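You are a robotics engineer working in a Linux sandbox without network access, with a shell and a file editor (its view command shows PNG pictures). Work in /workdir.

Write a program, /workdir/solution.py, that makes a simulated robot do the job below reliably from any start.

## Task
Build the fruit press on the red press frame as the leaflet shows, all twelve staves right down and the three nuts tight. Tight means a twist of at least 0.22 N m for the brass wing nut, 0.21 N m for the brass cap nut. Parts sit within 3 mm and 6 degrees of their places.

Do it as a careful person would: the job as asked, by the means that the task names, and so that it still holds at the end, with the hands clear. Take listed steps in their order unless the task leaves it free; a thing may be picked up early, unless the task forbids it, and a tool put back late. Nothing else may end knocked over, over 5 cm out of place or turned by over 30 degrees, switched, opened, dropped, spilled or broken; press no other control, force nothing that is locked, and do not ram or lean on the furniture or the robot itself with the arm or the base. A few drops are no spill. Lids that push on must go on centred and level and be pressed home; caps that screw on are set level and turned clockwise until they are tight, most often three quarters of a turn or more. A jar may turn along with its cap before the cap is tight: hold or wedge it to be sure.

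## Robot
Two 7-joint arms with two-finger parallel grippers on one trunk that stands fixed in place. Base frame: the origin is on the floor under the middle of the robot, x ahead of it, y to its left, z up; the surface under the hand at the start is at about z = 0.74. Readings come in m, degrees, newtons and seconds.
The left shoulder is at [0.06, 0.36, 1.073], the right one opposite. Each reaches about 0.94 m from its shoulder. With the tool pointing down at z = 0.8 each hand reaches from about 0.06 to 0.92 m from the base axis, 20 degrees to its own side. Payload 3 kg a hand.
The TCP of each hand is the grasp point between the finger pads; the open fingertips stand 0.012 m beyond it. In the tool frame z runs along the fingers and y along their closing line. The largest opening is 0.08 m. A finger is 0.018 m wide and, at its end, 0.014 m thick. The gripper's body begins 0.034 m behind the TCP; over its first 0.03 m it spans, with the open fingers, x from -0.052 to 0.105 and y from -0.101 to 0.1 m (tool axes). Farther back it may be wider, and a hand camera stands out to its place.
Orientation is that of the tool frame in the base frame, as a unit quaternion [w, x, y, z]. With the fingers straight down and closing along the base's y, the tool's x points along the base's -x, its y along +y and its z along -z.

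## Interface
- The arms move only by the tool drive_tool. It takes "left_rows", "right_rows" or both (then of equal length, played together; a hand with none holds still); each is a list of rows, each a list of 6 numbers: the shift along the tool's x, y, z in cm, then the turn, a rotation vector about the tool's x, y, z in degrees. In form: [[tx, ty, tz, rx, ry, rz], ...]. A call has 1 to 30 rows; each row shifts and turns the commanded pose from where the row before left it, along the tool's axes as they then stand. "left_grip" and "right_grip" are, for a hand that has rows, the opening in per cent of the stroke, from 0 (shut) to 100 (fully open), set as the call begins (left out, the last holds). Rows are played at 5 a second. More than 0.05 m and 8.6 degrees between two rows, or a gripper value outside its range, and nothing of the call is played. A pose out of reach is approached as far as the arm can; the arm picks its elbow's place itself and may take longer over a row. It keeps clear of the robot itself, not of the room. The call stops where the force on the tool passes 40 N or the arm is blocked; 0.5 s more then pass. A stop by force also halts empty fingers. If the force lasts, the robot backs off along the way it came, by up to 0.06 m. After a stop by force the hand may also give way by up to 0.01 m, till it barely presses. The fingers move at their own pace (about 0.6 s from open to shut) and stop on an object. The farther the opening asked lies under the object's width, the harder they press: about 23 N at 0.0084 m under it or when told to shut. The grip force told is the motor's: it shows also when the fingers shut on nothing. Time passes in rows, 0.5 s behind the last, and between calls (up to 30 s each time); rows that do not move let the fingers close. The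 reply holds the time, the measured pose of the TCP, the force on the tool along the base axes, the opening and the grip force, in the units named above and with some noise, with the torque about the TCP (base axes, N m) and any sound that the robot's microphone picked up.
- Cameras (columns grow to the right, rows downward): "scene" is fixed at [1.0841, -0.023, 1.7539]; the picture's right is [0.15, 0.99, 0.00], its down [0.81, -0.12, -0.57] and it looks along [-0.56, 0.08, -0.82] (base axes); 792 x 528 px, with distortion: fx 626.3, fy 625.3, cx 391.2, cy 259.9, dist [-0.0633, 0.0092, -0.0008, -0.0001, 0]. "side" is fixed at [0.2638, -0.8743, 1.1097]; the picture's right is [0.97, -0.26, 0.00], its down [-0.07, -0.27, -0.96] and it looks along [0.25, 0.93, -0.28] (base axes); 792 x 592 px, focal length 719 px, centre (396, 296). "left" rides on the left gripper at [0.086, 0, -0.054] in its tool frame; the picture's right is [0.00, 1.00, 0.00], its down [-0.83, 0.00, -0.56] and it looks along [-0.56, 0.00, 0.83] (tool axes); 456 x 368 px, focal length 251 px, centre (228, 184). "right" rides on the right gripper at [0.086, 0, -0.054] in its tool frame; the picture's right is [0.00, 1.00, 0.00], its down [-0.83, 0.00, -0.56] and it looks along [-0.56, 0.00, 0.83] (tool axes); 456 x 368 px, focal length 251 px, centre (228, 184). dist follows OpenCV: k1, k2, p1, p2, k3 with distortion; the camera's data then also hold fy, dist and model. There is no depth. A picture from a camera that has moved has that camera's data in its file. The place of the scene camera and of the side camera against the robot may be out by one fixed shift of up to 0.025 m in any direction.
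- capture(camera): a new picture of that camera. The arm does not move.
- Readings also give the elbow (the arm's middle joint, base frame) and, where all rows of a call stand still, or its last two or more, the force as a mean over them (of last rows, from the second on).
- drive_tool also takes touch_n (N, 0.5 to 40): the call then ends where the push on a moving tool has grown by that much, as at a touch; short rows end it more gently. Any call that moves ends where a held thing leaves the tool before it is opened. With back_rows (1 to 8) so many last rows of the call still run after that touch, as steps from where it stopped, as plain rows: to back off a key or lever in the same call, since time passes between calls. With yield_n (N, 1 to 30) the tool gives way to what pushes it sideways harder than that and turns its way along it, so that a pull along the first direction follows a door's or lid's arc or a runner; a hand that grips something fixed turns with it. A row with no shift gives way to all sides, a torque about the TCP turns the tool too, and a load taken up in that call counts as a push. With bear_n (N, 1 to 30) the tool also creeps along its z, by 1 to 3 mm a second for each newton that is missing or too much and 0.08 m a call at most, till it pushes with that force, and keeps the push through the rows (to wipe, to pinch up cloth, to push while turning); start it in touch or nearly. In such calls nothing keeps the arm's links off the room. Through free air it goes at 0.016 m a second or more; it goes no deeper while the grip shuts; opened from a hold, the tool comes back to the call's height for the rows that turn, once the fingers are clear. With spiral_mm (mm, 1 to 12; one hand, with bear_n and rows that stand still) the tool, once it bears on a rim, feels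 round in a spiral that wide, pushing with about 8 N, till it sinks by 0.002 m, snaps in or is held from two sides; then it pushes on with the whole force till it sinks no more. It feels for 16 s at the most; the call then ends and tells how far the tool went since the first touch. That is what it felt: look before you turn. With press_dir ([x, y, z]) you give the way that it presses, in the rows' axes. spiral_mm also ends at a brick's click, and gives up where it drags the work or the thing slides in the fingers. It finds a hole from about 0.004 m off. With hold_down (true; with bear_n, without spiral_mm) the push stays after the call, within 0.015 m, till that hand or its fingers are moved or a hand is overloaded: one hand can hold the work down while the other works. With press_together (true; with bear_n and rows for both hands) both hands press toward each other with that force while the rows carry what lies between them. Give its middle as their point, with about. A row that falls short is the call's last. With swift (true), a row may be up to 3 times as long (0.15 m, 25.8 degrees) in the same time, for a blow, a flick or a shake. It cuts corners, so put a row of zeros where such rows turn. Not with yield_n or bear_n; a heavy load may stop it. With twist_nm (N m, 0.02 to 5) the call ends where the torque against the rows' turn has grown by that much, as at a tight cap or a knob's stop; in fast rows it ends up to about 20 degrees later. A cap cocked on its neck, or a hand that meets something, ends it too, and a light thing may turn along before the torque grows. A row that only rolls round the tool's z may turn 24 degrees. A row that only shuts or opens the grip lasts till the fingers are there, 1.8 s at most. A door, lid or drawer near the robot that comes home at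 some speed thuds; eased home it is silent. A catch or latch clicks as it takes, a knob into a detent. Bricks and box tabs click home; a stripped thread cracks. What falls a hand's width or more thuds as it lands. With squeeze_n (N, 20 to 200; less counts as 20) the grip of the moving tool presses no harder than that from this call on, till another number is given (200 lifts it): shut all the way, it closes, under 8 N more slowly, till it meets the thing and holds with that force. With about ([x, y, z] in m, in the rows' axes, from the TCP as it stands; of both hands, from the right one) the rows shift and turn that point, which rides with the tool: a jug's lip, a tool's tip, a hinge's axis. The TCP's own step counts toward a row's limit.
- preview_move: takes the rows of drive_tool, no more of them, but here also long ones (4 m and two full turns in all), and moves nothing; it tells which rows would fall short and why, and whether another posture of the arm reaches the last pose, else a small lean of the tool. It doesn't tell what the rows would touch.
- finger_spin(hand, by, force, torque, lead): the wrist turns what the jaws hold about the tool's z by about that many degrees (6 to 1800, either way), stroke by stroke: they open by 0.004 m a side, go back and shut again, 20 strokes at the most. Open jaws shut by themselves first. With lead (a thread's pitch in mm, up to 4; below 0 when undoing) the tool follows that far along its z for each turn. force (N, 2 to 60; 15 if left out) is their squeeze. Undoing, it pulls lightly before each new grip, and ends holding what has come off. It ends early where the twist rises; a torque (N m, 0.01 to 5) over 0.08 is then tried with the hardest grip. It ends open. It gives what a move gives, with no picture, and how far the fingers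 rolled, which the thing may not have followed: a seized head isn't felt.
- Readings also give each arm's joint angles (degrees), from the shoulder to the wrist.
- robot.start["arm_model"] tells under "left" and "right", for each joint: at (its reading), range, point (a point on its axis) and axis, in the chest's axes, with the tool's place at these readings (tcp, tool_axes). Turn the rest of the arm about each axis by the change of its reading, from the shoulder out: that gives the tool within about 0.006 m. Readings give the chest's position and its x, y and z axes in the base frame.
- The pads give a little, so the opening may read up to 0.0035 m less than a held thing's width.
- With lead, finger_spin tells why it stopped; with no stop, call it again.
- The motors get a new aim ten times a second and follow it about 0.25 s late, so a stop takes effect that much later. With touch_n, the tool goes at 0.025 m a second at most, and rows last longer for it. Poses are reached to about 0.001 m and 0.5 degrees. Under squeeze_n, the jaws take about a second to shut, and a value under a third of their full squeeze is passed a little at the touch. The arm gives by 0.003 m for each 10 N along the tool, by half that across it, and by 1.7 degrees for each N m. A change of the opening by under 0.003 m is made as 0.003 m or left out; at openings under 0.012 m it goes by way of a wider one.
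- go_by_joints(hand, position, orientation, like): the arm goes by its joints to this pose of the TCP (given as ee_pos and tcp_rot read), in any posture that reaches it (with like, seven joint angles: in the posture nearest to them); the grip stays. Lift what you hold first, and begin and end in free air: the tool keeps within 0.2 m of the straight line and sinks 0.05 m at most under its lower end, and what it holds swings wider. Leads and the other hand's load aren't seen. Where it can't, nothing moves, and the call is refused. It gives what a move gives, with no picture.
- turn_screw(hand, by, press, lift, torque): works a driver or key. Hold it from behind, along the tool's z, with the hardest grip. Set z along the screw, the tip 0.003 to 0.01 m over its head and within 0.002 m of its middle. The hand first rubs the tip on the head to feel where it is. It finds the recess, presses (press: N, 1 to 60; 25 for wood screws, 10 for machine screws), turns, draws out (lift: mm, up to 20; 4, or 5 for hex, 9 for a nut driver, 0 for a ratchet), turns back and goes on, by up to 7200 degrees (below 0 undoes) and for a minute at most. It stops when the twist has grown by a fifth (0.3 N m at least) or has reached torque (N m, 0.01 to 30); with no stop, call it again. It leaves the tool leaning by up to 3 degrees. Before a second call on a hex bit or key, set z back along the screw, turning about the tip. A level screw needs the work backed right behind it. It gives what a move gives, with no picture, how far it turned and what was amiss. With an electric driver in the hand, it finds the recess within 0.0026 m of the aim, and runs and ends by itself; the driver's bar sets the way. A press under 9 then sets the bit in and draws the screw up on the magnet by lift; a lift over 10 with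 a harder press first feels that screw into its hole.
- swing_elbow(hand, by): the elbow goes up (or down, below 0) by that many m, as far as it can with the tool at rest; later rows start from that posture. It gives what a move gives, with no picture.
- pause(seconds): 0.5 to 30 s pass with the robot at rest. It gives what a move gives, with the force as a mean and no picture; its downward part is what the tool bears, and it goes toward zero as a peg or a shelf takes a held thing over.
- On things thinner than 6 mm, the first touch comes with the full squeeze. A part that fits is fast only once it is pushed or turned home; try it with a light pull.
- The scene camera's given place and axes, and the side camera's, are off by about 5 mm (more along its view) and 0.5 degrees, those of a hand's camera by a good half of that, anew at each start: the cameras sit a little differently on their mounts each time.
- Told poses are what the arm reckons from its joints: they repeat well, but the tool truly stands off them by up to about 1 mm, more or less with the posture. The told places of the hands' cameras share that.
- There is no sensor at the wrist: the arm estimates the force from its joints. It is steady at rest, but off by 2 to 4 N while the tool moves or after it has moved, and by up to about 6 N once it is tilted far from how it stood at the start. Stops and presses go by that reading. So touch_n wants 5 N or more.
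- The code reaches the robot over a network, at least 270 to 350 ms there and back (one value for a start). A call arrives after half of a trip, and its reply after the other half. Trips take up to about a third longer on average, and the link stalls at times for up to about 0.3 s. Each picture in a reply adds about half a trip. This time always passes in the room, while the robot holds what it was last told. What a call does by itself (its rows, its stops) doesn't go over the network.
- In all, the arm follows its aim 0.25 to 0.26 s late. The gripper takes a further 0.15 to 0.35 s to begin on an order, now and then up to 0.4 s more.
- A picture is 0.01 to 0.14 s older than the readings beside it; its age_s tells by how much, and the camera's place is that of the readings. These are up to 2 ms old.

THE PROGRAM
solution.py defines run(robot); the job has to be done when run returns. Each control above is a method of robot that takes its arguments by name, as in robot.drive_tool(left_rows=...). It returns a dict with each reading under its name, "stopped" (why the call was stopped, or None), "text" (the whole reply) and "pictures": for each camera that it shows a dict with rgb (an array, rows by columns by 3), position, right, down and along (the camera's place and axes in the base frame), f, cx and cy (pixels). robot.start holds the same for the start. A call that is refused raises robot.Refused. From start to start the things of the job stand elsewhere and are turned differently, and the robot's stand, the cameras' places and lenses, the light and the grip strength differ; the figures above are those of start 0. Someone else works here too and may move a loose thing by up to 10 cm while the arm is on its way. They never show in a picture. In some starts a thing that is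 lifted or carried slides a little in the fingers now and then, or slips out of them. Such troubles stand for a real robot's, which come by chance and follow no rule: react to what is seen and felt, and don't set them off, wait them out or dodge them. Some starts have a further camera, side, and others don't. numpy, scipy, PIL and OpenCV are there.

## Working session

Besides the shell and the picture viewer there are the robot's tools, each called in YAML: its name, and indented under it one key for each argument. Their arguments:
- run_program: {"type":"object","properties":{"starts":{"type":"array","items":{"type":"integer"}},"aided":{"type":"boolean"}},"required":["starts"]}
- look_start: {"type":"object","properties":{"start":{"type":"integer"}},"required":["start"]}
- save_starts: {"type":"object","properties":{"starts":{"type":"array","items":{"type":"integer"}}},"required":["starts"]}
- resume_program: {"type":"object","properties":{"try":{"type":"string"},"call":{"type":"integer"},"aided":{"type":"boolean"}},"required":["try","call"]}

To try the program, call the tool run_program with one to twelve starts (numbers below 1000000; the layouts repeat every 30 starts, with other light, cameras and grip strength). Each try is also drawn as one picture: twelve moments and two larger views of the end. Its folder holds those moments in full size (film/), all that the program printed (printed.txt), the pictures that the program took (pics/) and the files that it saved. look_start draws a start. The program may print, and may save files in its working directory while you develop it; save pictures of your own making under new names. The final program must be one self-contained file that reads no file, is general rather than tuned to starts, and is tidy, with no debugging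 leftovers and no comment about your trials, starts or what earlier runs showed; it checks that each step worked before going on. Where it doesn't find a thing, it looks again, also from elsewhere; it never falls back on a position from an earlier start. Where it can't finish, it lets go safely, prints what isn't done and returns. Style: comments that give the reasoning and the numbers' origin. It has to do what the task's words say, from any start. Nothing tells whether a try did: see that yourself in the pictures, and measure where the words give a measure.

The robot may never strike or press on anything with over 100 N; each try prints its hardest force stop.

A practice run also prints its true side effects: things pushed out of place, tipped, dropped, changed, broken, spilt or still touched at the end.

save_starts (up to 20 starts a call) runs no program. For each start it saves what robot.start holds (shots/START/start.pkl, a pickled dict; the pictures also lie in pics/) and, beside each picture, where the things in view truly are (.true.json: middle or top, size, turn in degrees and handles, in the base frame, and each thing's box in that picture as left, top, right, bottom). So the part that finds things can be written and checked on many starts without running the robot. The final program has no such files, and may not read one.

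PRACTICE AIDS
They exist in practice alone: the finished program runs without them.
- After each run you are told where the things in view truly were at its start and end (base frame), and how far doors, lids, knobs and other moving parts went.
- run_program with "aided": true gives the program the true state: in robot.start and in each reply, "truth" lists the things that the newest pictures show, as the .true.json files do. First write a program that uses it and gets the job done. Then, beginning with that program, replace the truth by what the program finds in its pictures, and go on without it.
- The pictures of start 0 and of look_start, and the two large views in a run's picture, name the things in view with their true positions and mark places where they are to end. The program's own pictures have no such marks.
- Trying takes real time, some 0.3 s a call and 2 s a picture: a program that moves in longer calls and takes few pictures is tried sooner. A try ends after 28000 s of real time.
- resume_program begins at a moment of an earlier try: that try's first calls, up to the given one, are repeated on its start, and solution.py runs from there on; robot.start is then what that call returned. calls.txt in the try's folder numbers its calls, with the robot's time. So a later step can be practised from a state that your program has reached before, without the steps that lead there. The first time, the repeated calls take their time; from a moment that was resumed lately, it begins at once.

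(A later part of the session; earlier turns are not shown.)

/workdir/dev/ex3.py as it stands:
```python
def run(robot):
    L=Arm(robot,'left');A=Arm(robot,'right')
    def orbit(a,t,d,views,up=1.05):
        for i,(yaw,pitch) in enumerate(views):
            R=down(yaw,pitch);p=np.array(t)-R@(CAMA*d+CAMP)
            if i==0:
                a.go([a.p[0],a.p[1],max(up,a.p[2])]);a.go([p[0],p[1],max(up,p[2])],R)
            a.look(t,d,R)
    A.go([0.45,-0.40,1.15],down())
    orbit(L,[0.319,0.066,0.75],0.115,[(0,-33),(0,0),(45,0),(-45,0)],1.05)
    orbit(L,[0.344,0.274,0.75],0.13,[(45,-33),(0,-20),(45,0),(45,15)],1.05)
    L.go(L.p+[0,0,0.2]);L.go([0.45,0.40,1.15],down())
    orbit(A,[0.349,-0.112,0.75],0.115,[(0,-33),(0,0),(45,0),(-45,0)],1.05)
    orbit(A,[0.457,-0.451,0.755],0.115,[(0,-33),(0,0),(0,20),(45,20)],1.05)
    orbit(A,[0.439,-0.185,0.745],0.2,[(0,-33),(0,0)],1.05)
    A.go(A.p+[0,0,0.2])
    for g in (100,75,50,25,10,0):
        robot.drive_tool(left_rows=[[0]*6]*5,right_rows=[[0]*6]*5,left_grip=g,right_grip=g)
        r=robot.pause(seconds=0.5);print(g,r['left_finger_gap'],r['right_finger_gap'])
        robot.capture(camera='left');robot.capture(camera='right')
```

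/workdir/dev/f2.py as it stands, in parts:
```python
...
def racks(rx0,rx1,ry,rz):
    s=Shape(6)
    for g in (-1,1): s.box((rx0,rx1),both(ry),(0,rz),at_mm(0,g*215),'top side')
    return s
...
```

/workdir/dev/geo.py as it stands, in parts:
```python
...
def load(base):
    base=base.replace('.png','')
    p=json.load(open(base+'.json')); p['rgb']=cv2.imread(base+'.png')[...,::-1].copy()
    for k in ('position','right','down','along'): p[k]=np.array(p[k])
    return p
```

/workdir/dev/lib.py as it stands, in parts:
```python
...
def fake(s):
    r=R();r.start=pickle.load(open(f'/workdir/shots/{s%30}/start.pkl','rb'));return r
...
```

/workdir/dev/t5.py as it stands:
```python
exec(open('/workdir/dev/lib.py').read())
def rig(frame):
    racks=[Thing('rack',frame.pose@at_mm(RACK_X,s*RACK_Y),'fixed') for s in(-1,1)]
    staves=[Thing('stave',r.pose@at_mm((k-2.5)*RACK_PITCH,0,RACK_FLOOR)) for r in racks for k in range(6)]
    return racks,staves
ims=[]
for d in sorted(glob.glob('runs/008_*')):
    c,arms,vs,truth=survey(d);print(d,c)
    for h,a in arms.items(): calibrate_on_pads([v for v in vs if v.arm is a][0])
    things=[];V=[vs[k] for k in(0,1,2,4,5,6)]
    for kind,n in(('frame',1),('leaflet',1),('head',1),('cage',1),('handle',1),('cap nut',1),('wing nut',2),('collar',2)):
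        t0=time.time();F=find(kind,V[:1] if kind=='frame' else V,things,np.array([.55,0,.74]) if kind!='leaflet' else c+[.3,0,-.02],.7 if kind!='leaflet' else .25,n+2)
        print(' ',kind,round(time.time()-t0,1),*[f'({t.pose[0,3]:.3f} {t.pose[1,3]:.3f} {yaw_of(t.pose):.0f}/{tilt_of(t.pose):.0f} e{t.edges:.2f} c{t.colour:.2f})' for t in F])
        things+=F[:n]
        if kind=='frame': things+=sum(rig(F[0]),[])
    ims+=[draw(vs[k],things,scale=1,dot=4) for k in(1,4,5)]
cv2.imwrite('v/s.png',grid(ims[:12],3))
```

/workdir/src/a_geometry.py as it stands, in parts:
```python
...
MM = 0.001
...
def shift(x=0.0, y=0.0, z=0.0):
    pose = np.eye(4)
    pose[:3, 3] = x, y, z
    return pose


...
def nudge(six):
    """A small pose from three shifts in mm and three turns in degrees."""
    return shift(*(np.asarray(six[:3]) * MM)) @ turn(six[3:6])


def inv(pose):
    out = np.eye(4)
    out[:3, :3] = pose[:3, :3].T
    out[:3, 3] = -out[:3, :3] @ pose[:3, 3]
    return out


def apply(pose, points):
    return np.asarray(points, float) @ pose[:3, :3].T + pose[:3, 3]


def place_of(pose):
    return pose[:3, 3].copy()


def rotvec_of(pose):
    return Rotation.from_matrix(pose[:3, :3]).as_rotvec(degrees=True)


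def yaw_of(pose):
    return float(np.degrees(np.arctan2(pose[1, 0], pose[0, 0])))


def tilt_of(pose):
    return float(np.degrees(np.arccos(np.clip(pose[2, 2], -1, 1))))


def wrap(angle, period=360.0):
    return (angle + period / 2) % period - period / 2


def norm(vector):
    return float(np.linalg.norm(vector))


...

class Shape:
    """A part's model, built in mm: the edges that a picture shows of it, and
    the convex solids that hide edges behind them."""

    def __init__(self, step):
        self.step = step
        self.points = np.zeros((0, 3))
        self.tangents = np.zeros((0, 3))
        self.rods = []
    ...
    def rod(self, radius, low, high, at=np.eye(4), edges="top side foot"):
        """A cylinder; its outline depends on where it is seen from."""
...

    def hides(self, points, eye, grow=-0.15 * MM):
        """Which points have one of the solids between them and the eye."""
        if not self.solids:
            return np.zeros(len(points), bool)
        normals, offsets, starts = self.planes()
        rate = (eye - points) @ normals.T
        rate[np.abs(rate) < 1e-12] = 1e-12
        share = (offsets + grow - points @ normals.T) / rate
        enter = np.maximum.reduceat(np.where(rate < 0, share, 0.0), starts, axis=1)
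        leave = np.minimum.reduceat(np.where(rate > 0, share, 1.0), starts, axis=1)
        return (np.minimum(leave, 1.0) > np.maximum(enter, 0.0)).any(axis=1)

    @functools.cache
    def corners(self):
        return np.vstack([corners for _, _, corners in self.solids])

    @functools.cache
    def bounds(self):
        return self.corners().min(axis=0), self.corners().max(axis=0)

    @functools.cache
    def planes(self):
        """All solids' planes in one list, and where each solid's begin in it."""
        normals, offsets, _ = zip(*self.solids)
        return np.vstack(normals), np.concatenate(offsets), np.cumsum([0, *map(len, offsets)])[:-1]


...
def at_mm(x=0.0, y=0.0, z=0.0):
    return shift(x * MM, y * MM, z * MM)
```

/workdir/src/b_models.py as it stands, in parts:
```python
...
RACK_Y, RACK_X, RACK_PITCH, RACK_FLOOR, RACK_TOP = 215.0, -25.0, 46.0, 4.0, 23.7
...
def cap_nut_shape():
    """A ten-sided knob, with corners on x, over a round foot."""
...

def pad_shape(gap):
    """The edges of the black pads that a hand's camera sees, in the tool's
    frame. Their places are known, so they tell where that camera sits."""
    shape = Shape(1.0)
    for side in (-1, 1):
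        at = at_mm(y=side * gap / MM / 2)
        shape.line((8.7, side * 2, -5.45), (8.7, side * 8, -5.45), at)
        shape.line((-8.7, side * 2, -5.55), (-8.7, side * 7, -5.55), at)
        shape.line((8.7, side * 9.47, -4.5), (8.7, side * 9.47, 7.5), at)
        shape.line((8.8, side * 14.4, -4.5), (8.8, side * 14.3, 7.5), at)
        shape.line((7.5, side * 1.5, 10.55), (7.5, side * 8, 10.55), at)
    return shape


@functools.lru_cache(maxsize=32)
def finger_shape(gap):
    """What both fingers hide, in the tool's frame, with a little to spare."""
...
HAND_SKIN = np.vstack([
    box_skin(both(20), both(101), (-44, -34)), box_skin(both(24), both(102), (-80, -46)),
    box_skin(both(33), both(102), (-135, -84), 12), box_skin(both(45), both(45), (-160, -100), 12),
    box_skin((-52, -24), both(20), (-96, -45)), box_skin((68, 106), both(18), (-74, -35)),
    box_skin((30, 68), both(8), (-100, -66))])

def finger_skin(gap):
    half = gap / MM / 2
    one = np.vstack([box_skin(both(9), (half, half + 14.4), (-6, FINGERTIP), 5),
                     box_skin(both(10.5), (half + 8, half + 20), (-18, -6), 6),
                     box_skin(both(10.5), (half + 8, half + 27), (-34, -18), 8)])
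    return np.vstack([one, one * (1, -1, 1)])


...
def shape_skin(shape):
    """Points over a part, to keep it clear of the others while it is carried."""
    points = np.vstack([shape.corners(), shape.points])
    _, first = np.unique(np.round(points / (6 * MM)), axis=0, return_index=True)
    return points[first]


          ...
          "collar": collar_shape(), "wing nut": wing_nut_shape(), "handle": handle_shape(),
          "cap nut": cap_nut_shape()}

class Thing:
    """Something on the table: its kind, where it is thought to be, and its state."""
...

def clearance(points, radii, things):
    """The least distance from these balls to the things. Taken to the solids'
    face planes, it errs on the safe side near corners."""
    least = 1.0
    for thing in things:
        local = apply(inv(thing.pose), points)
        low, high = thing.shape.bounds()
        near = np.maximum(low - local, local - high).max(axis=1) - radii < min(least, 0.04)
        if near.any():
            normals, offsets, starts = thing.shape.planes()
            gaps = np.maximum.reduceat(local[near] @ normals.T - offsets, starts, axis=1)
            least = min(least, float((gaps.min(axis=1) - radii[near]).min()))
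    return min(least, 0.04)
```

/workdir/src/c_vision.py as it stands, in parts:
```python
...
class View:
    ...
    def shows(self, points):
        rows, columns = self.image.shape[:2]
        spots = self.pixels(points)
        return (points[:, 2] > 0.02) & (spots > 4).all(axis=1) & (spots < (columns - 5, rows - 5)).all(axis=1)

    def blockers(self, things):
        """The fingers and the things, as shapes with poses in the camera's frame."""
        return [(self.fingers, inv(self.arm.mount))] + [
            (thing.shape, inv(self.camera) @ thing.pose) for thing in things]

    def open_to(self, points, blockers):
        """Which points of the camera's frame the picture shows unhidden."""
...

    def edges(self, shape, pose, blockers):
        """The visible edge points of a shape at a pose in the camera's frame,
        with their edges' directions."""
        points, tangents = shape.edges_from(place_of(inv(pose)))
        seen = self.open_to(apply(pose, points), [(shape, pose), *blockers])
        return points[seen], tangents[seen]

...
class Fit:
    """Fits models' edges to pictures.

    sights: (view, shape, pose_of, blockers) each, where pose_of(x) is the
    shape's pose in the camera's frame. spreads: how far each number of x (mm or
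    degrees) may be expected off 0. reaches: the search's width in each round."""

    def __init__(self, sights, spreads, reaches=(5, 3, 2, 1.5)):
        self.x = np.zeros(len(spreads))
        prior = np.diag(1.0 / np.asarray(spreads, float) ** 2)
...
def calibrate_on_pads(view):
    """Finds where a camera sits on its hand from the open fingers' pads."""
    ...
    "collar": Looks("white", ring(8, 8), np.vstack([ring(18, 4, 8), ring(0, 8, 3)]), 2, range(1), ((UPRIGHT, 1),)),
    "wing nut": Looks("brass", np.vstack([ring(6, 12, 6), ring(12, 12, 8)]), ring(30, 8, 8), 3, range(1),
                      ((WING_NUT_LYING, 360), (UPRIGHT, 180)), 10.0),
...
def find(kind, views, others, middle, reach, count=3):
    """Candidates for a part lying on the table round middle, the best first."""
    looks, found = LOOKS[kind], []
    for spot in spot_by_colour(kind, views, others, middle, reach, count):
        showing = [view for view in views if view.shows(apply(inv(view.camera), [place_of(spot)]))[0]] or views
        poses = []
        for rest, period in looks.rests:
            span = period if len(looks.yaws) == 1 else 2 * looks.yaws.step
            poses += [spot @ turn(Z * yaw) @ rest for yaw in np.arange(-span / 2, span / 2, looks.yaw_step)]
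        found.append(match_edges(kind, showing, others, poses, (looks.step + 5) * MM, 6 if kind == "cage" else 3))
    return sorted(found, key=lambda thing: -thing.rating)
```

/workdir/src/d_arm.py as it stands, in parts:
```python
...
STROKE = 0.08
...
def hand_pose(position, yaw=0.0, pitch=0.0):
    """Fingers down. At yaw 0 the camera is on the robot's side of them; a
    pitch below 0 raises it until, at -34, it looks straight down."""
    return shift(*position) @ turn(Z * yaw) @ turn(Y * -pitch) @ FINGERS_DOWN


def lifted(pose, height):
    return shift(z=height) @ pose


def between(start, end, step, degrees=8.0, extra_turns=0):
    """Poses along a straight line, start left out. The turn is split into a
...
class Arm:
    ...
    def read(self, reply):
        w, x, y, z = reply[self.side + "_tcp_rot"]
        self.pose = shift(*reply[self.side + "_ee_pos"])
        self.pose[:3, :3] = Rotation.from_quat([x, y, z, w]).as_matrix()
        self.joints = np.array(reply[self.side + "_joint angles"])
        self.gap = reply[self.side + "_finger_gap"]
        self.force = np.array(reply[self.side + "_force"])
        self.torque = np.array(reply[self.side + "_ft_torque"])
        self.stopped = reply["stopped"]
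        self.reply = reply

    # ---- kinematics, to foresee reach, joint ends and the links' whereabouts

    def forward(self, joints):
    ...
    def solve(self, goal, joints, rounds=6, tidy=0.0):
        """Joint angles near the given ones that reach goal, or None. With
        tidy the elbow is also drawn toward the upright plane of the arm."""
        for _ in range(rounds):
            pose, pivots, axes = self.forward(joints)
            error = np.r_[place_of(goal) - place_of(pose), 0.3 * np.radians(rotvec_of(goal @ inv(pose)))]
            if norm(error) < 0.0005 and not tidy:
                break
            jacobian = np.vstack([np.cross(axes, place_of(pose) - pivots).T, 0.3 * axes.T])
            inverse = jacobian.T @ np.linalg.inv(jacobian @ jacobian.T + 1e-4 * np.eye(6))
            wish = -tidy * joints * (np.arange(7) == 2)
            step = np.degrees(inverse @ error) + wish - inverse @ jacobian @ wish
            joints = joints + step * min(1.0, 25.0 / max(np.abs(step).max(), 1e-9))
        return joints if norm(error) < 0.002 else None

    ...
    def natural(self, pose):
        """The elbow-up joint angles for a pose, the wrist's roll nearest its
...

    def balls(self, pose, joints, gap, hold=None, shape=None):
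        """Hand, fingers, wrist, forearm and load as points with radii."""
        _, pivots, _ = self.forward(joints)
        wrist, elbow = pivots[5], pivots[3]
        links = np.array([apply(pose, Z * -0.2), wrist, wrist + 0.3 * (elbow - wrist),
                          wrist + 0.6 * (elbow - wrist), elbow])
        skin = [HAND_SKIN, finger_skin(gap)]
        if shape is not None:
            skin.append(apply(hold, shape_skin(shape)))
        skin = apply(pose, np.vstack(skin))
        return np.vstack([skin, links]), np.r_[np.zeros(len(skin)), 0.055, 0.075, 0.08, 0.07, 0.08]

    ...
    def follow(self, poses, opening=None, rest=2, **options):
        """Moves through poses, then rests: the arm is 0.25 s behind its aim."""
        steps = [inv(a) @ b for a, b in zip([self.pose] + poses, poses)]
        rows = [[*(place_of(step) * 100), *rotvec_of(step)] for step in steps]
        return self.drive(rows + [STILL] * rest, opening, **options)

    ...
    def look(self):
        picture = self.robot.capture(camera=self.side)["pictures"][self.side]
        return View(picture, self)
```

View /workdir/v/s.png

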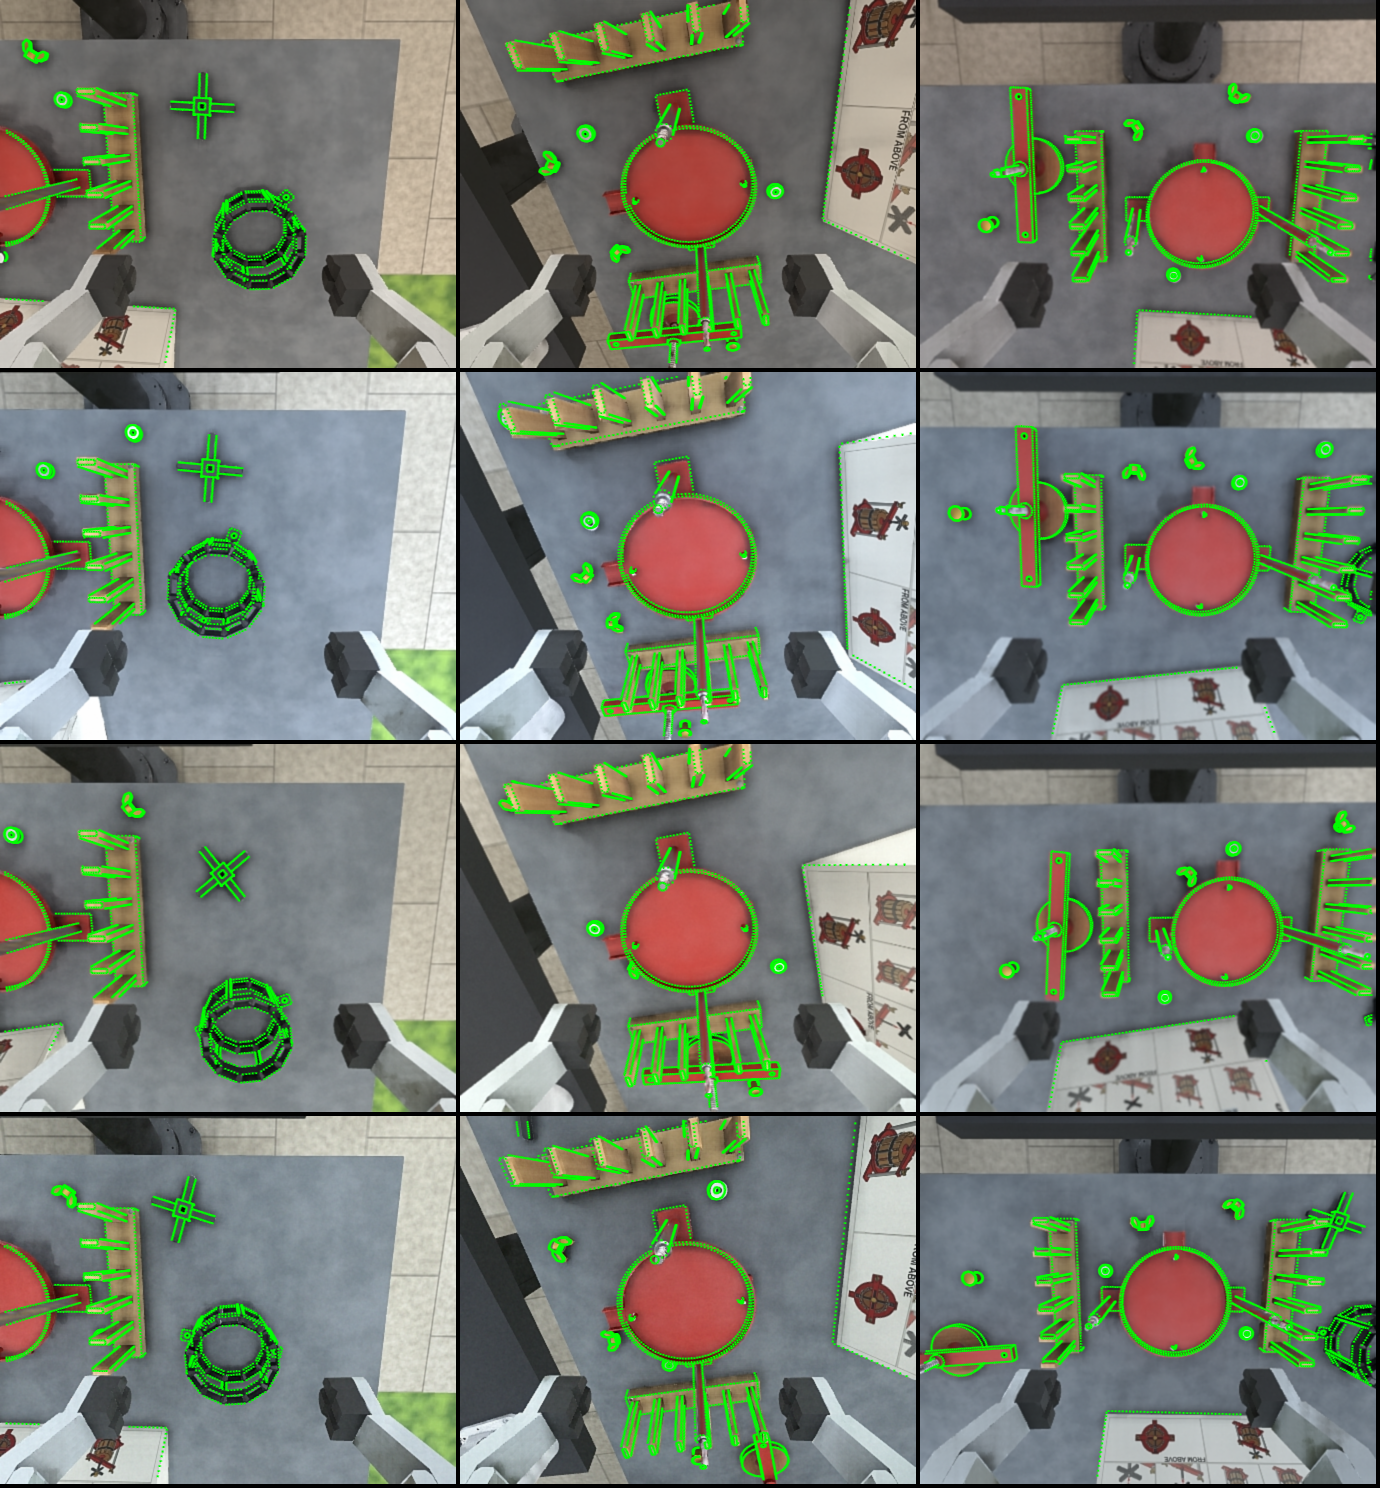

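```bash
cd /workdir
python3 - <<'E'
s=open('/workdir/src/a_geometry.py').read()
a=s.index('    def hides(');b=s.index('    @functools.cache\n    def corners')
s=s[:a]+'''    def hides(self, points, eye):
        """Which points have one of the solids between them and the eye. The solids
        count as 0.15 mm smaller, so that none hides its own edges."""
        hidden = np.zeros(len(points), bool)
        if self.solids:
            low, high = self.bounds()
            near = crosses(np.vstack([np.eye(3), -np.eye(3)]), np.r_[high, -low], [0], points, eye)
            normals, offsets, starts = self.planes()
            if near.any():
                hidden[near] = crosses(normals, offsets - 0.15 * MM, starts, points[near], eye)
        return hidden

'''+s[b:]
s=s.replace('''class Shape:''','''def crosses(normals, offsets, starts, points, eye):
    """Whether the line from each point to the eye runs through one of the convex
    solids, whose planes n.p <= d begin in the lists at starts."""
    rate = (normals @ (eye - points).T).astype(np.float32)
    rate[rate == 0] = 1e-12
    share = (offsets[:, None] - normals @ points.T).astype(np.float32) / rate
    enter = np.maximum.reduceat(share * (rate < 0), starts)
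    leave = np.minimum.reduceat(np.where(rate > 0, share, np.float32(1)), starts)
    return (np.minimum(leave, 1) > np.maximum(enter, 0)).any(axis=0)


class Shape:''')
open('/workdir/src/a_geometry.py','w').write(s)
s=open('/workdir/src/b_models.py').read()
s=s.replace('''def pad_shape(gap):''','''def pedestal_shape():
    """An arm's foot, from its shoulder."""
    shape = Shape(8.0)
    shape.rod(95.0, -340.0, 70.0, edges="")
    return shape


def pad_shape(gap):''').replace('"cap nut": cap_nut_shape()}','"cap nut": cap_nut_shape(), "pedestal": pedestal_shape()}')
a=s.index('def clearance')
s=s[:a]+'''def clearance(points, radii, things, enough=0.03):
    """The least distance from these balls to the things, up to enough. Taken to
    the solids' face planes, it errs on the safe side near corners."""
    least = enough
    for thing in things:
        corners = apply(thing.pose, thing.shape.corners())
        near = points[:, 2] - radii < corners[:, 2].max() + least
        if near.any():
            near[near] = np.maximum(corners.min(axis=0) - points[near],
                                    points[near] - corners.max(axis=0)).max(axis=1) - radii[near] < least
        if near.any():
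            normals, offsets, starts = thing.shape.planes()
            gaps = np.maximum.reduceat(normals @ apply(inv(thing.pose), points[near]).T - offsets[:, None], starts)
            least = min(least, float((gaps.min(axis=0) - radii[near]).min()))
    return least
'''
s=s.replace('def finger_skin(gap):','@functools.lru_cache(maxsize=32)\ndef finger_skin(gap):')
open('/workdir/src/b_models.py','w').write(s)
s=open('/workdir/src/c_vision.py').read()
s=s.replace('''        showing = [view for view in views if view.shows(apply(inv(view.camera), [place_of(spot)]))[0]] or views
''','''        showing = sorted(views, key=lambda view: -view.sees(Thing(kind, spot), others))[:3]
''')
s=s.replace('''    def edges(self, shape''','''    def sees(self, thing, others):
        """The share of a thing that nothing else hides, less for a far one."""
        points = apply(inv(self.camera) @ thing.pose, shape_skin(thing.shape))
        return self.open_to(points, self.blockers(others)).mean() / norm(points.mean(axis=0))

    def edges(self, shape''')
open('/workdir/src/c_vision.py','w').write(s)
s=open('/workdir/src/d_arm.py').read()
s=s.replace("if norm(error) < 0.0005 and not tidy:","if norm(error) < 0.0005 and tidy * abs(joints[2]) < 0.5:")
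s=s.replace('''    def balls(self, pose, joints, gap, hold=None, shape=None):''','''    def balls(self, pose, joints, gap):''').replace('''        skin = [HAND_SKIN, finger_skin(gap)]
        if shape is not None:
            skin.append(apply(hold, shape_skin(shape)))
''','''        skin = [HAND_SKIN, finger_skin(round(gap, 3))]
        if self.load:
            skin.append(apply(self.hold, shape_skin(self.load.shape)))
''')
s=s.replace('''        self.reply = reply
''','''        self.reply = reply
        if self.load:
            self.load.pose = self.pose @ self.hold
''')
s=s.replace('''        steps = [inv(a) @ b for a, b in zip([self.pose] + poses, poses)]
''','''        steps = [inv(a) @ b for a, b in zip([self.pose] + poses, poses)]
''')
open('/workdir/src/d_arm.py','w').write(s)
E
cat > src/e_bench.py <<'E'


# --------------------------------------------------------------------------
# The bench: what stands where, and how a hand gets about among it.
# --------------------------------------------------------------------------

TABLE = 0.74
# Parts that are really there rate 0.5 to 0.8 by their edges, clutter under 0.4.
RATING_FOUND = 0.48


class Trouble(Exception):
    """A step did not work out."""


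class Bench:
    def __init__(self, robot):
        self.robot = robot
        self.arms = [Arm(robot, "left"), Arm(robot, "right")]
        self.things = [Thing("pedestal", shift(0.06, arm.sign * 0.36, 1.073), "fixed") for arm in self.arms]
        self.frame = None
        self.table = TABLE
        self.active = None

    def others(self, *left_out):
        return [thing for thing in self.things if thing not in left_out]

    def all_of(self, kind, state=None):
        return [thing for thing in self.things if thing.kind == kind and state in (None, thing.state)]

    # ---- getting about

    def route(self, arm, goal, gap):
        """Poses up, across and down to goal. The way across is the lowest one
        that stays 15 mm off everything, which covers the arm's lag."""
        target = arm.natural(goal)
        if target is None:
            return None
        things = self.others(arm.load)
        step = 0.03 if arm.load else 0.042
        for height in max(arm.pose[2, 3], goal[2, 3]) + np.arange(0.0, 0.4, 0.02):
            up, over = (lifted(pose, height - pose[2, 3]) for pose in (arm.pose, goal))
            start, end = arm.solve(up, arm.joints, 12), arm.solve(over, target, 12)
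            if start is None or end is None:
                return None
            # Of the ways round, take the one that the wrist's last joint has room for.
            roll = wrap(yaw_of(over) - yaw_of(up))
            wanted = arm.sign * (end[6] - start[6] - (end[0] + end[2] - start[0] - start[2]))
            across = between(up, over, step, 8.0, -round((wanted - roll) / 360))
            joints, free = start, True
            for pose in between(up, over, 0.02, 8.0, -round((wanted - roll) / 360)):
                joints = arm.solve(pose, joints)
                if joints is None:
                    return None
                free = clearance(*arm.balls(pose, joints, gap), things, 0.015) >= 0.015
                if not free:
                    break
            if free:
                # A row at rest at each corner keeps the lagging arm from cutting it.
                rise = between(arm.pose, up, step) + [up] if height > arm.pose[2, 3] + MM else []
                sink = [over] + between(over, goal, 0.025) if height > goal[2, 3] + MM else []
                return rise + across + sink
        return None

    def travel(self, arm, goal, opening=None):
        """Takes a hand through free air to goal; the other one makes room first."""
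        if self.active is not arm:
            self.active = arm
            self.park(self.arms[arm is self.arms[0]])
        self.fly(arm, goal, opening)

    def fly(self, arm, goal, opening=None):
        poses = self.route(arm, goal, max(arm.gap, opening or 0.0))
        if poses is None:
            raise Trouble(f"the {arm.side} hand has no free way")
        if not arm.follow(poses, opening):
            raise Trouble(f"the {arm.side} hand was stopped on its way: {arm.stopped}")
        miss = inv(goal) @ arm.pose
        if norm(place_of(miss)) > 0.008 or norm(rotvec_of(miss)) > 3.0:
            raise Trouble(f"the {arm.side} hand fell short of its goal")

    def park(self, arm):
        rest = hand_pose((0.42, arm.sign * 0.58, self.table + 0.41))
        if norm(place_of(rest) - place_of(arm.pose)) > 0.02:
            self.fly(arm, rest)

    # ---- looking

    def look_at(self, arm, target, distance, yaw, pitch):
        """A picture with target in its middle, or None if the hand can't get there."""
        pose = hand_pose((0, 0, 0), yaw, pitch)
        pose = shift(*(target - apply(pose @ arm.mount, Z * distance))) @ pose
        if self.route(arm, pose, STROKE) is None:
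            return None
        self.travel(arm, pose, None if arm.load else STROKE)
        return arm.look()

    def survey(self):
        """Finds the frame, calibrates both hand cameras on it and finds all parts."""
        views = []
        for arm in self.arms:
            views += self.first_look(arm)
            middle = place_of(self.frame.pose) + 0.02 * Z
            # Its own side of the table, then the frame from round about: seen
            # from several sides, it shows how the camera is turned on the hand.
            for offset, distance, yaw, pitch in (((0, 0.4), 0.45, 0, -25), ((-0.05, 0), 0.42, 0, -25),
                                                 ((0, 0), 0.42, -45, 0), ((0, 0), 0.42, -100, -5)):
                target = middle + (offset[0], arm.sign * offset[1], 0)
                views.append(self.look_at(arm, target, distance, arm.sign * yaw, pitch))
        views = [view for view in views if view]
        self.calibrate(views)
        middle = place_of(self.frame.pose)
        self.things += [thing for thing in find("leaflet", views, self.things, middle + 0.3 * X, 0.25, 1)
                        if thing.rating > RATING_FOUND]
        # Large parts first: once known, they can't be taken for small ones.
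        for kind in ("head", "cage", "handle", "cap nut", "wing nut", "wing nut", "collar", "collar"):
            found = find(kind, views, self.things, middle, 0.75, 1 if kind in ("head", "cage") else 3)
            if not found or found[0].rating < RATING_FOUND:
                raise Trouble(f"the {kind} was not found")
            self.things.append(found[0])

    def first_look(self, arm):
        for y in (0.1, -0.1, 0.3):
            view = self.look_at(arm, np.array([0.5, arm.sign * y, TABLE]), 0.52, 0, -25)
            if view is None or calibrate_on_pads(view) < 0.55:
                continue
            if self.frame is None:
                found = find("frame", [view], self.things, np.array([0.55, 0, TABLE]), 0.45, 1)
                if not found or found[0].edges < 0.55:
                    continue
                self.frame = found[0]
                self.frame.state = "fixed"
                self.things.append(self.frame)
                self.add_racks()
            return [view]
        raise Trouble("the press frame was not found")

    def add_racks(self):
        for side in (1, -1):
            rack = Thing("rack", self.frame.pose @ at_mm(RACK_X, side * RACK_Y), "fixed")
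            self.things.append(rack)
            self.things += [Thing("stave", rack.pose @ at_mm((k - 2.5) * RACK_PITCH, 0, RACK_FLOOR))
                            for k in range(6)]

    def calibrate(self, views):
        """One fit of both mounts and of the frame with its racks. Each picture may
        also be off by itself, as the told poses are."""
        rig = [thing for thing in self.things if thing.kind in ("frame", "rack", "stave")]
        for reaches in ((5, 3), (3, 2, 1.5)):
            mounts, frame = [arm.mount for arm in self.arms], self.frame.pose

            def mount(x, view):
                k = self.arms.index(view.arm)
                return mounts[k] @ nudge(x[6 * k:6 * k + 6])

            def move(x):
                return frame @ nudge([*x[12:15], 0, 0, x[15]]) @ inv(frame)

            def seen(x, k, thing):
                camera = at_mm(*x[16 + 3 * k:19 + 3 * k]) @ views[k].tool @ mount(x, views[k])
                return inv(camera) @ move(x) @ thing.pose

            sights = [(view, thing.shape, functools.partial(seen, k=k, thing=thing), view.blockers(self.others(thing)))
                      for k, view in enumerate(views) for thing in rig if thing.kind != "stave"]
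            sights += [(view, pad_shape(view.gap), lambda x, view=view: inv(mount(x, view)), [])
                       for view in {view.arm: view for view in views[::-1]}.values()]
            fit = Fit(sights, [2, 2, 2, 0.5, 0.5, 0.5] * 2 + [5, 5, 3, 1] + [0.4] * 3 * len(views), reaches)
            for view in {view.arm: view for view in views}.values():
                view.arm.mount = mount(fit.x, view)
            for thing in rig:
                thing.pose = move(fit.x) @ thing.pose
        self.table = self.frame.pose[2, 3]
        if fit.match < 0.55:
            raise Trouble("the cameras could not be calibrated on the frame")
E
cat > dev/harness.py <<'E'


# ---------------- dev harness ----------------
import pickle, os, time as _time
np.set_printoptions(precision=2, suppress=True, linewidth=200)
class Proxy:
    def __init__(s, robot, start, n=0): s.r=robot; s.start=start; s.Refused=robot.Refused; s.n=n; s.t=0; s.shop=None; s.log=open('log.txt','w')
    def __getattr__(s, name):
        f=getattr(s.r,name)
        def g(**k):
            s.n+=1; r=f(**k); s.t=r.get('time',s.t)
            kk={a:(len(b) if a.endswith('rows') else b) for a,b in k.items()}
            side='left' if 'left_rows' in k or 'left' in(k.get('hand'),k.get('camera')) else 'right'
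            print(s.n,s.t,name,kk,r.get(side+'_ee_pos'),'gap',r.get(side+'_finger_gap'),'F',r.get(side+'_force'),'T',r.get(side+'_ft_torque'),r.get('stopped'),'|',[l for l in r['text'].split('\n') if not l.startswith(('left_','right_','chest','time'))],file=s.log,flush=True)
            if name=='capture' and s.shop:
                a=s.shop.arms[side=='right']
                pickle.dump(dict(side=side,tool=a.pose,gap=a.gap,mount=a.mount,hold=a.hold,load=s.shop.things.index(a.load) if a.load else None,things=[(t.kind,t.pose,t.state) for t in s.shop.things],pic=r['pictures'][side]),open(f'view{s.n:04d}.pkl','wb'))
            return r
        return g
def say(*a): print(f'[{PX.n} {PX.t:.0f}s]',*a,flush=True)
def mmdeg(T): return np.r_[place_of(T)/MM,rotvec_of(T)]
def save(shop):
    idx=lambda t: None if t is None else shop.things.index(t)
    pickle.dump(dict(start={k:v for k,v in PX.start.items() if k!='pictures'},things=[{k:v for k,v in t.__dict__.items() if k!='shape'} for t in shop.things],frame=idx(shop.frame),table=shop.table,active=shop.active and shop.active.side,
        arms=[(a.mount,a.hold,idx(a.load),{k:v for k,v in a.reply.items() if k!='pictures'}) for a in shop.arms]),open(f'state{PX.n:04d}.pkl','wb'))
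def begin(robot, cls, resume=None):
    global PX
    if not resume:
        PX=Proxy(robot,robot.start); shop=PX.shop=cls(PX); return shop
    d=pickle.load(open(f'/workdir/runs/{resume[0]}/state{resume[1]:04d}.pkl','rb'))
    PX=Proxy(robot,d['start'],resume[1]); shop=PX.shop=cls(PX); shop.things=[]
    for t in d['things']:
        o=Thing(t['kind'],t['pose']); o.__dict__.update(t); shop.things.append(o)
    shop.frame=shop.things[d['frame']]; shop.table=d['table']; shop.active=shop.arms[d['active']=='right']
    for a,(m,h,l,r) in zip(shop.arms,d['arms']):
        a.mount,a.hold,a.load=m,h,None if l is None else shop.things[l]; a.read(r)
    return shop
E
cat > dev/t6.py <<'E'
exec(open('/workdir/dev/lib.py').read())
for d in sorted(glob.glob('runs/008_*')):
    c,arms,vs,truth=survey(d);b=Bench(fake(int(d.split('start')[-1])));b.arms=list(arms.values());it=iter(vs)
    b.look_at=lambda *a:next(it)
    t0=time.time();b.survey();print(d,c,round(time.time()-t0,1),place_of(b.frame.pose)*1000,yaw_of(b.frame.pose))
    print(*[f'{t.kind}({t.pose[0,3]:.3f} {t.pose[1,3]:.3f} {yaw_of(t.pose):.0f}/{tilt_of(t.pose):.0f} e{t.edges:.2f} c{t.colour:.2f})' for t in b.things if hasattr(t,'edges')])
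E
python3 dev/t6.py
```

```text
runs/008_start0 [0.55 0.   0.76] 28.1 [549.805  -0.27  739.908] -0.032549979890930114
frame(0.550 -0.000 -0/0 e0.84 c0.89) leaflet(0.798 0.082 -4/0 e0.79 c0.77) head(0.459 -0.331 178/0 e0.80 c0.70) cage(0.640 0.451 46/0 e0.76 c0.77) handle(0.414 0.356 87/0 e0.77 c0.53) cap nut(0.578 -0.432 -19/0 e0.85 c0.67) wing nut(0.335 0.063 -126/90 e0.76 c0.73) wing nut(0.380 -0.118 33/90 e0.73 c0.74) collar(0.402 0.109 -0/0 e0.82 c0.74) collar(0.697 -0.048 -1/0 e0.80 c0.71)
runs/008_start10 [0.5  0.   0.76] 26.1 [499.691   0.518 740.068] 0.06135949411203458
frame(0.500 0.001 0/0 e0.80 c0.90) leaflet(0.767 -0.080 7/0 e0.78 c0.77) head(0.408 -0.313 177/0 e0.73 c0.71) cage(0.543 0.380 71/0 e0.73 c0.75) handle(0.347 0.366 85/0 e0.70 c0.53) cap nut(0.414 -0.464 11/0 e0.70 c0.61) wing nut(0.316 -0.024 -148/90 e0.79 c0.70) wing nut(0.321 -0.125 85/90 e0.72 c0.72) collar(0.351 0.078 -1/0 e0.84 c0.72) collar(0.289 0.236 -1/0 e0.78 c0.69)
runs/008_start16 [0.5  0.05 0.76] 29.2 [499.704  50.127 740.088] -0.009818321597410367
frame(0.500 0.050 -0/0 e0.79 c0.91) leaflet(0.725 -0.086 9/0 e0.83 c0.69) head(0.489 -0.270 174/0 e0.75 c0.69) cage(0.674 0.475 21/0 e0.70 c0.76) handle(0.404 0.436 39/0 e0.68 c0.56) cap nut(0.581 -0.390 0/0 e0.86 c0.61) wing nut(0.382 -0.007 39/90 e0.76 c0.68) wing nut(0.299 0.272 -144/90 e0.71 c0.69) collar(0.338 0.071 -1/0 e0.81 c0.72) collar(0.650 -0.063 -1/0 e0.77 c0.72)
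runs/008_start2 [ 0.5  -0.05  0.76] 27.7 [499.709 -49.419 739.98 ] 0.1422507272966306
frame(0.500 -0.049 0/0 e0.86 c0.89) leaflet(0.763 0.019 -0/0 e0.68 c0.78) head(0.608 -0.500 94/0 e0.88 c0.61) cage(0.584 0.357 -11/0 e0.77 c0.75) handle(0.341 0.270 73/0 e0.78 c0.57) cap nut(0.453 -0.450 -2/0 e0.85 c0.67) wing nut(0.358 -0.112 -90/90 e0.80 c0.69) wing nut(0.308 0.075 51/90 e0.76 c0.68) collar(0.438 -0.185 -1/0 e0.84 c0.73) collar(0.572 0.110 -0/0 e0.81 c0.74)
runs/008_start25 [0.6  0.   0.76] 26.9 [599.636   0.285 740.257] 0.07647900998359312
frame(0.600 0.000 0/0 e0.73 c0.88) leaflet(0.768 -0.051 0/0 e0.80 c0.76) head(0.577 -0.320 178/0 e0.72 c0.72) cage(0.665 0.435 4/0 e0.68 c0.74) handle(0.496 0.371 -2/0 e0.46 c0.53) cap nut(0.499 -0.428 -19/0 e0.77 c0.61) wing nut(0.508 -0.111 -177/90 e0.64 c0.74) wing nut(0.457 0.040 -78/0 e0.72 c0.57) collar(0.702 0.117 -1/0 e0.74 c0.77) collar(0.363 -0.129 -0/0 e0.78 c0.51)
runs/008_start5 [ 0.55 -0.05  0.76] 26.9 [550.1   -49.096 740.123] 0.15271526600931762
frame(0.550 -0.049 0/0 e0.87 c0.88) leaflet(0.807 -0.115 -13/0 e0.78 c0.78) head(0.666 -0.458 82/0 e0.83 c0.62) cage(0.724 0.329 41/0 e0.78 c0.76) handle(0.463 0.334 62/0 e0.72 c0.58) cap nut(0.398 -0.364 -0/0 e0.81 c0.71) wing nut(0.362 -0.084 55/90 e0.77 c0.71) wing nut(0.426 0.030 137/90 e0.78 c0.68) collar(0.394 -0.193 -1/0 e0.85 c0.71) collar(0.434 0.100 -0/0 e0.80 c0.74)
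```

```bash
cd /workdir; sed -i "s/for d in sorted(glob.glob('runs\/008_\*')):/for d in sorted(glob.glob('runs\/008_'+(sys.argv[1] if len(sys.argv)>1 else '*'))):/" dev/t6.py; python3 -m cProfile -s cumtime dev/t6.py start25 2>&1 | head -32 | cut -c1-150 | tail -27
```

```text
   ncalls  tottime  percall  cumtime  percall filename:lineno(function)
    401/1    0.007    0.000   28.117   28.117 {built-in method builtins.exec}
        1    0.000    0.000   28.117   28.117 t6.py:1(<module>)
        1    0.000    0.000   27.357   27.357 e_bench.py:98(survey)
       10    0.005    0.000   25.597    2.560 c_vision.py:318(find)
     1918    0.483    0.000   17.218    0.009 {built-in method builtins.sum}
       10    0.014    0.001   17.121    1.712 c_vision.py:261(spot_by_colour)
      152    0.006    0.000   16.574    0.109 c_vision.py:268(share)
    25512    0.057    0.000   16.096    0.001 c_vision.py:269(<genexpr>)
    25360    0.158    0.000   16.039    0.001 c_vision.py:141(from_above)
    25360   15.362    0.001   15.362    0.001 {warpPerspective}
       22    0.027    0.001    8.082    0.367 c_vision.py:293(match_edges)
     2272    0.306    0.000    6.869    0.003 c_vision.py:41(open_to)
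     2061    0.032    0.000    6.868    0.003 c_vision.py:55(edges)
     1535    0.378    0.000    6.378    0.004 c_vision.py:93(scan)
    37802    0.261    0.000    5.807    0.000 a_geometry.py:182(hides)
    42449    1.996    0.000    4.610    0.000 a_geometry.py:91(crosses)
       46    0.126    0.003    2.866    0.062 c_vision.py:155(__init__)
      526    0.075    0.000    2.709    0.005 c_vision.py:176(measure)
    84898    2.288    0.000    2.288    0.000 {method 'reduceat' of 'numpy.ufunc' objects}
       57    0.004    0.000    1.837    0.032 __init__.py:1(<module>)
       42    0.002    0.000    1.599    0.038 c_vision.py:281(refine)
        2    0.000    0.000    1.496    0.748 e_bench.py:122(first_look)
        1    0.001    0.001    1.309    1.309 e_bench.py:145(calibrate)
   100974    0.491    0.000    0.749    0.000 a_geometry.py:47(inv)
        1    0.000    0.000    0.736    0.736 <string>:1(<module>)
```

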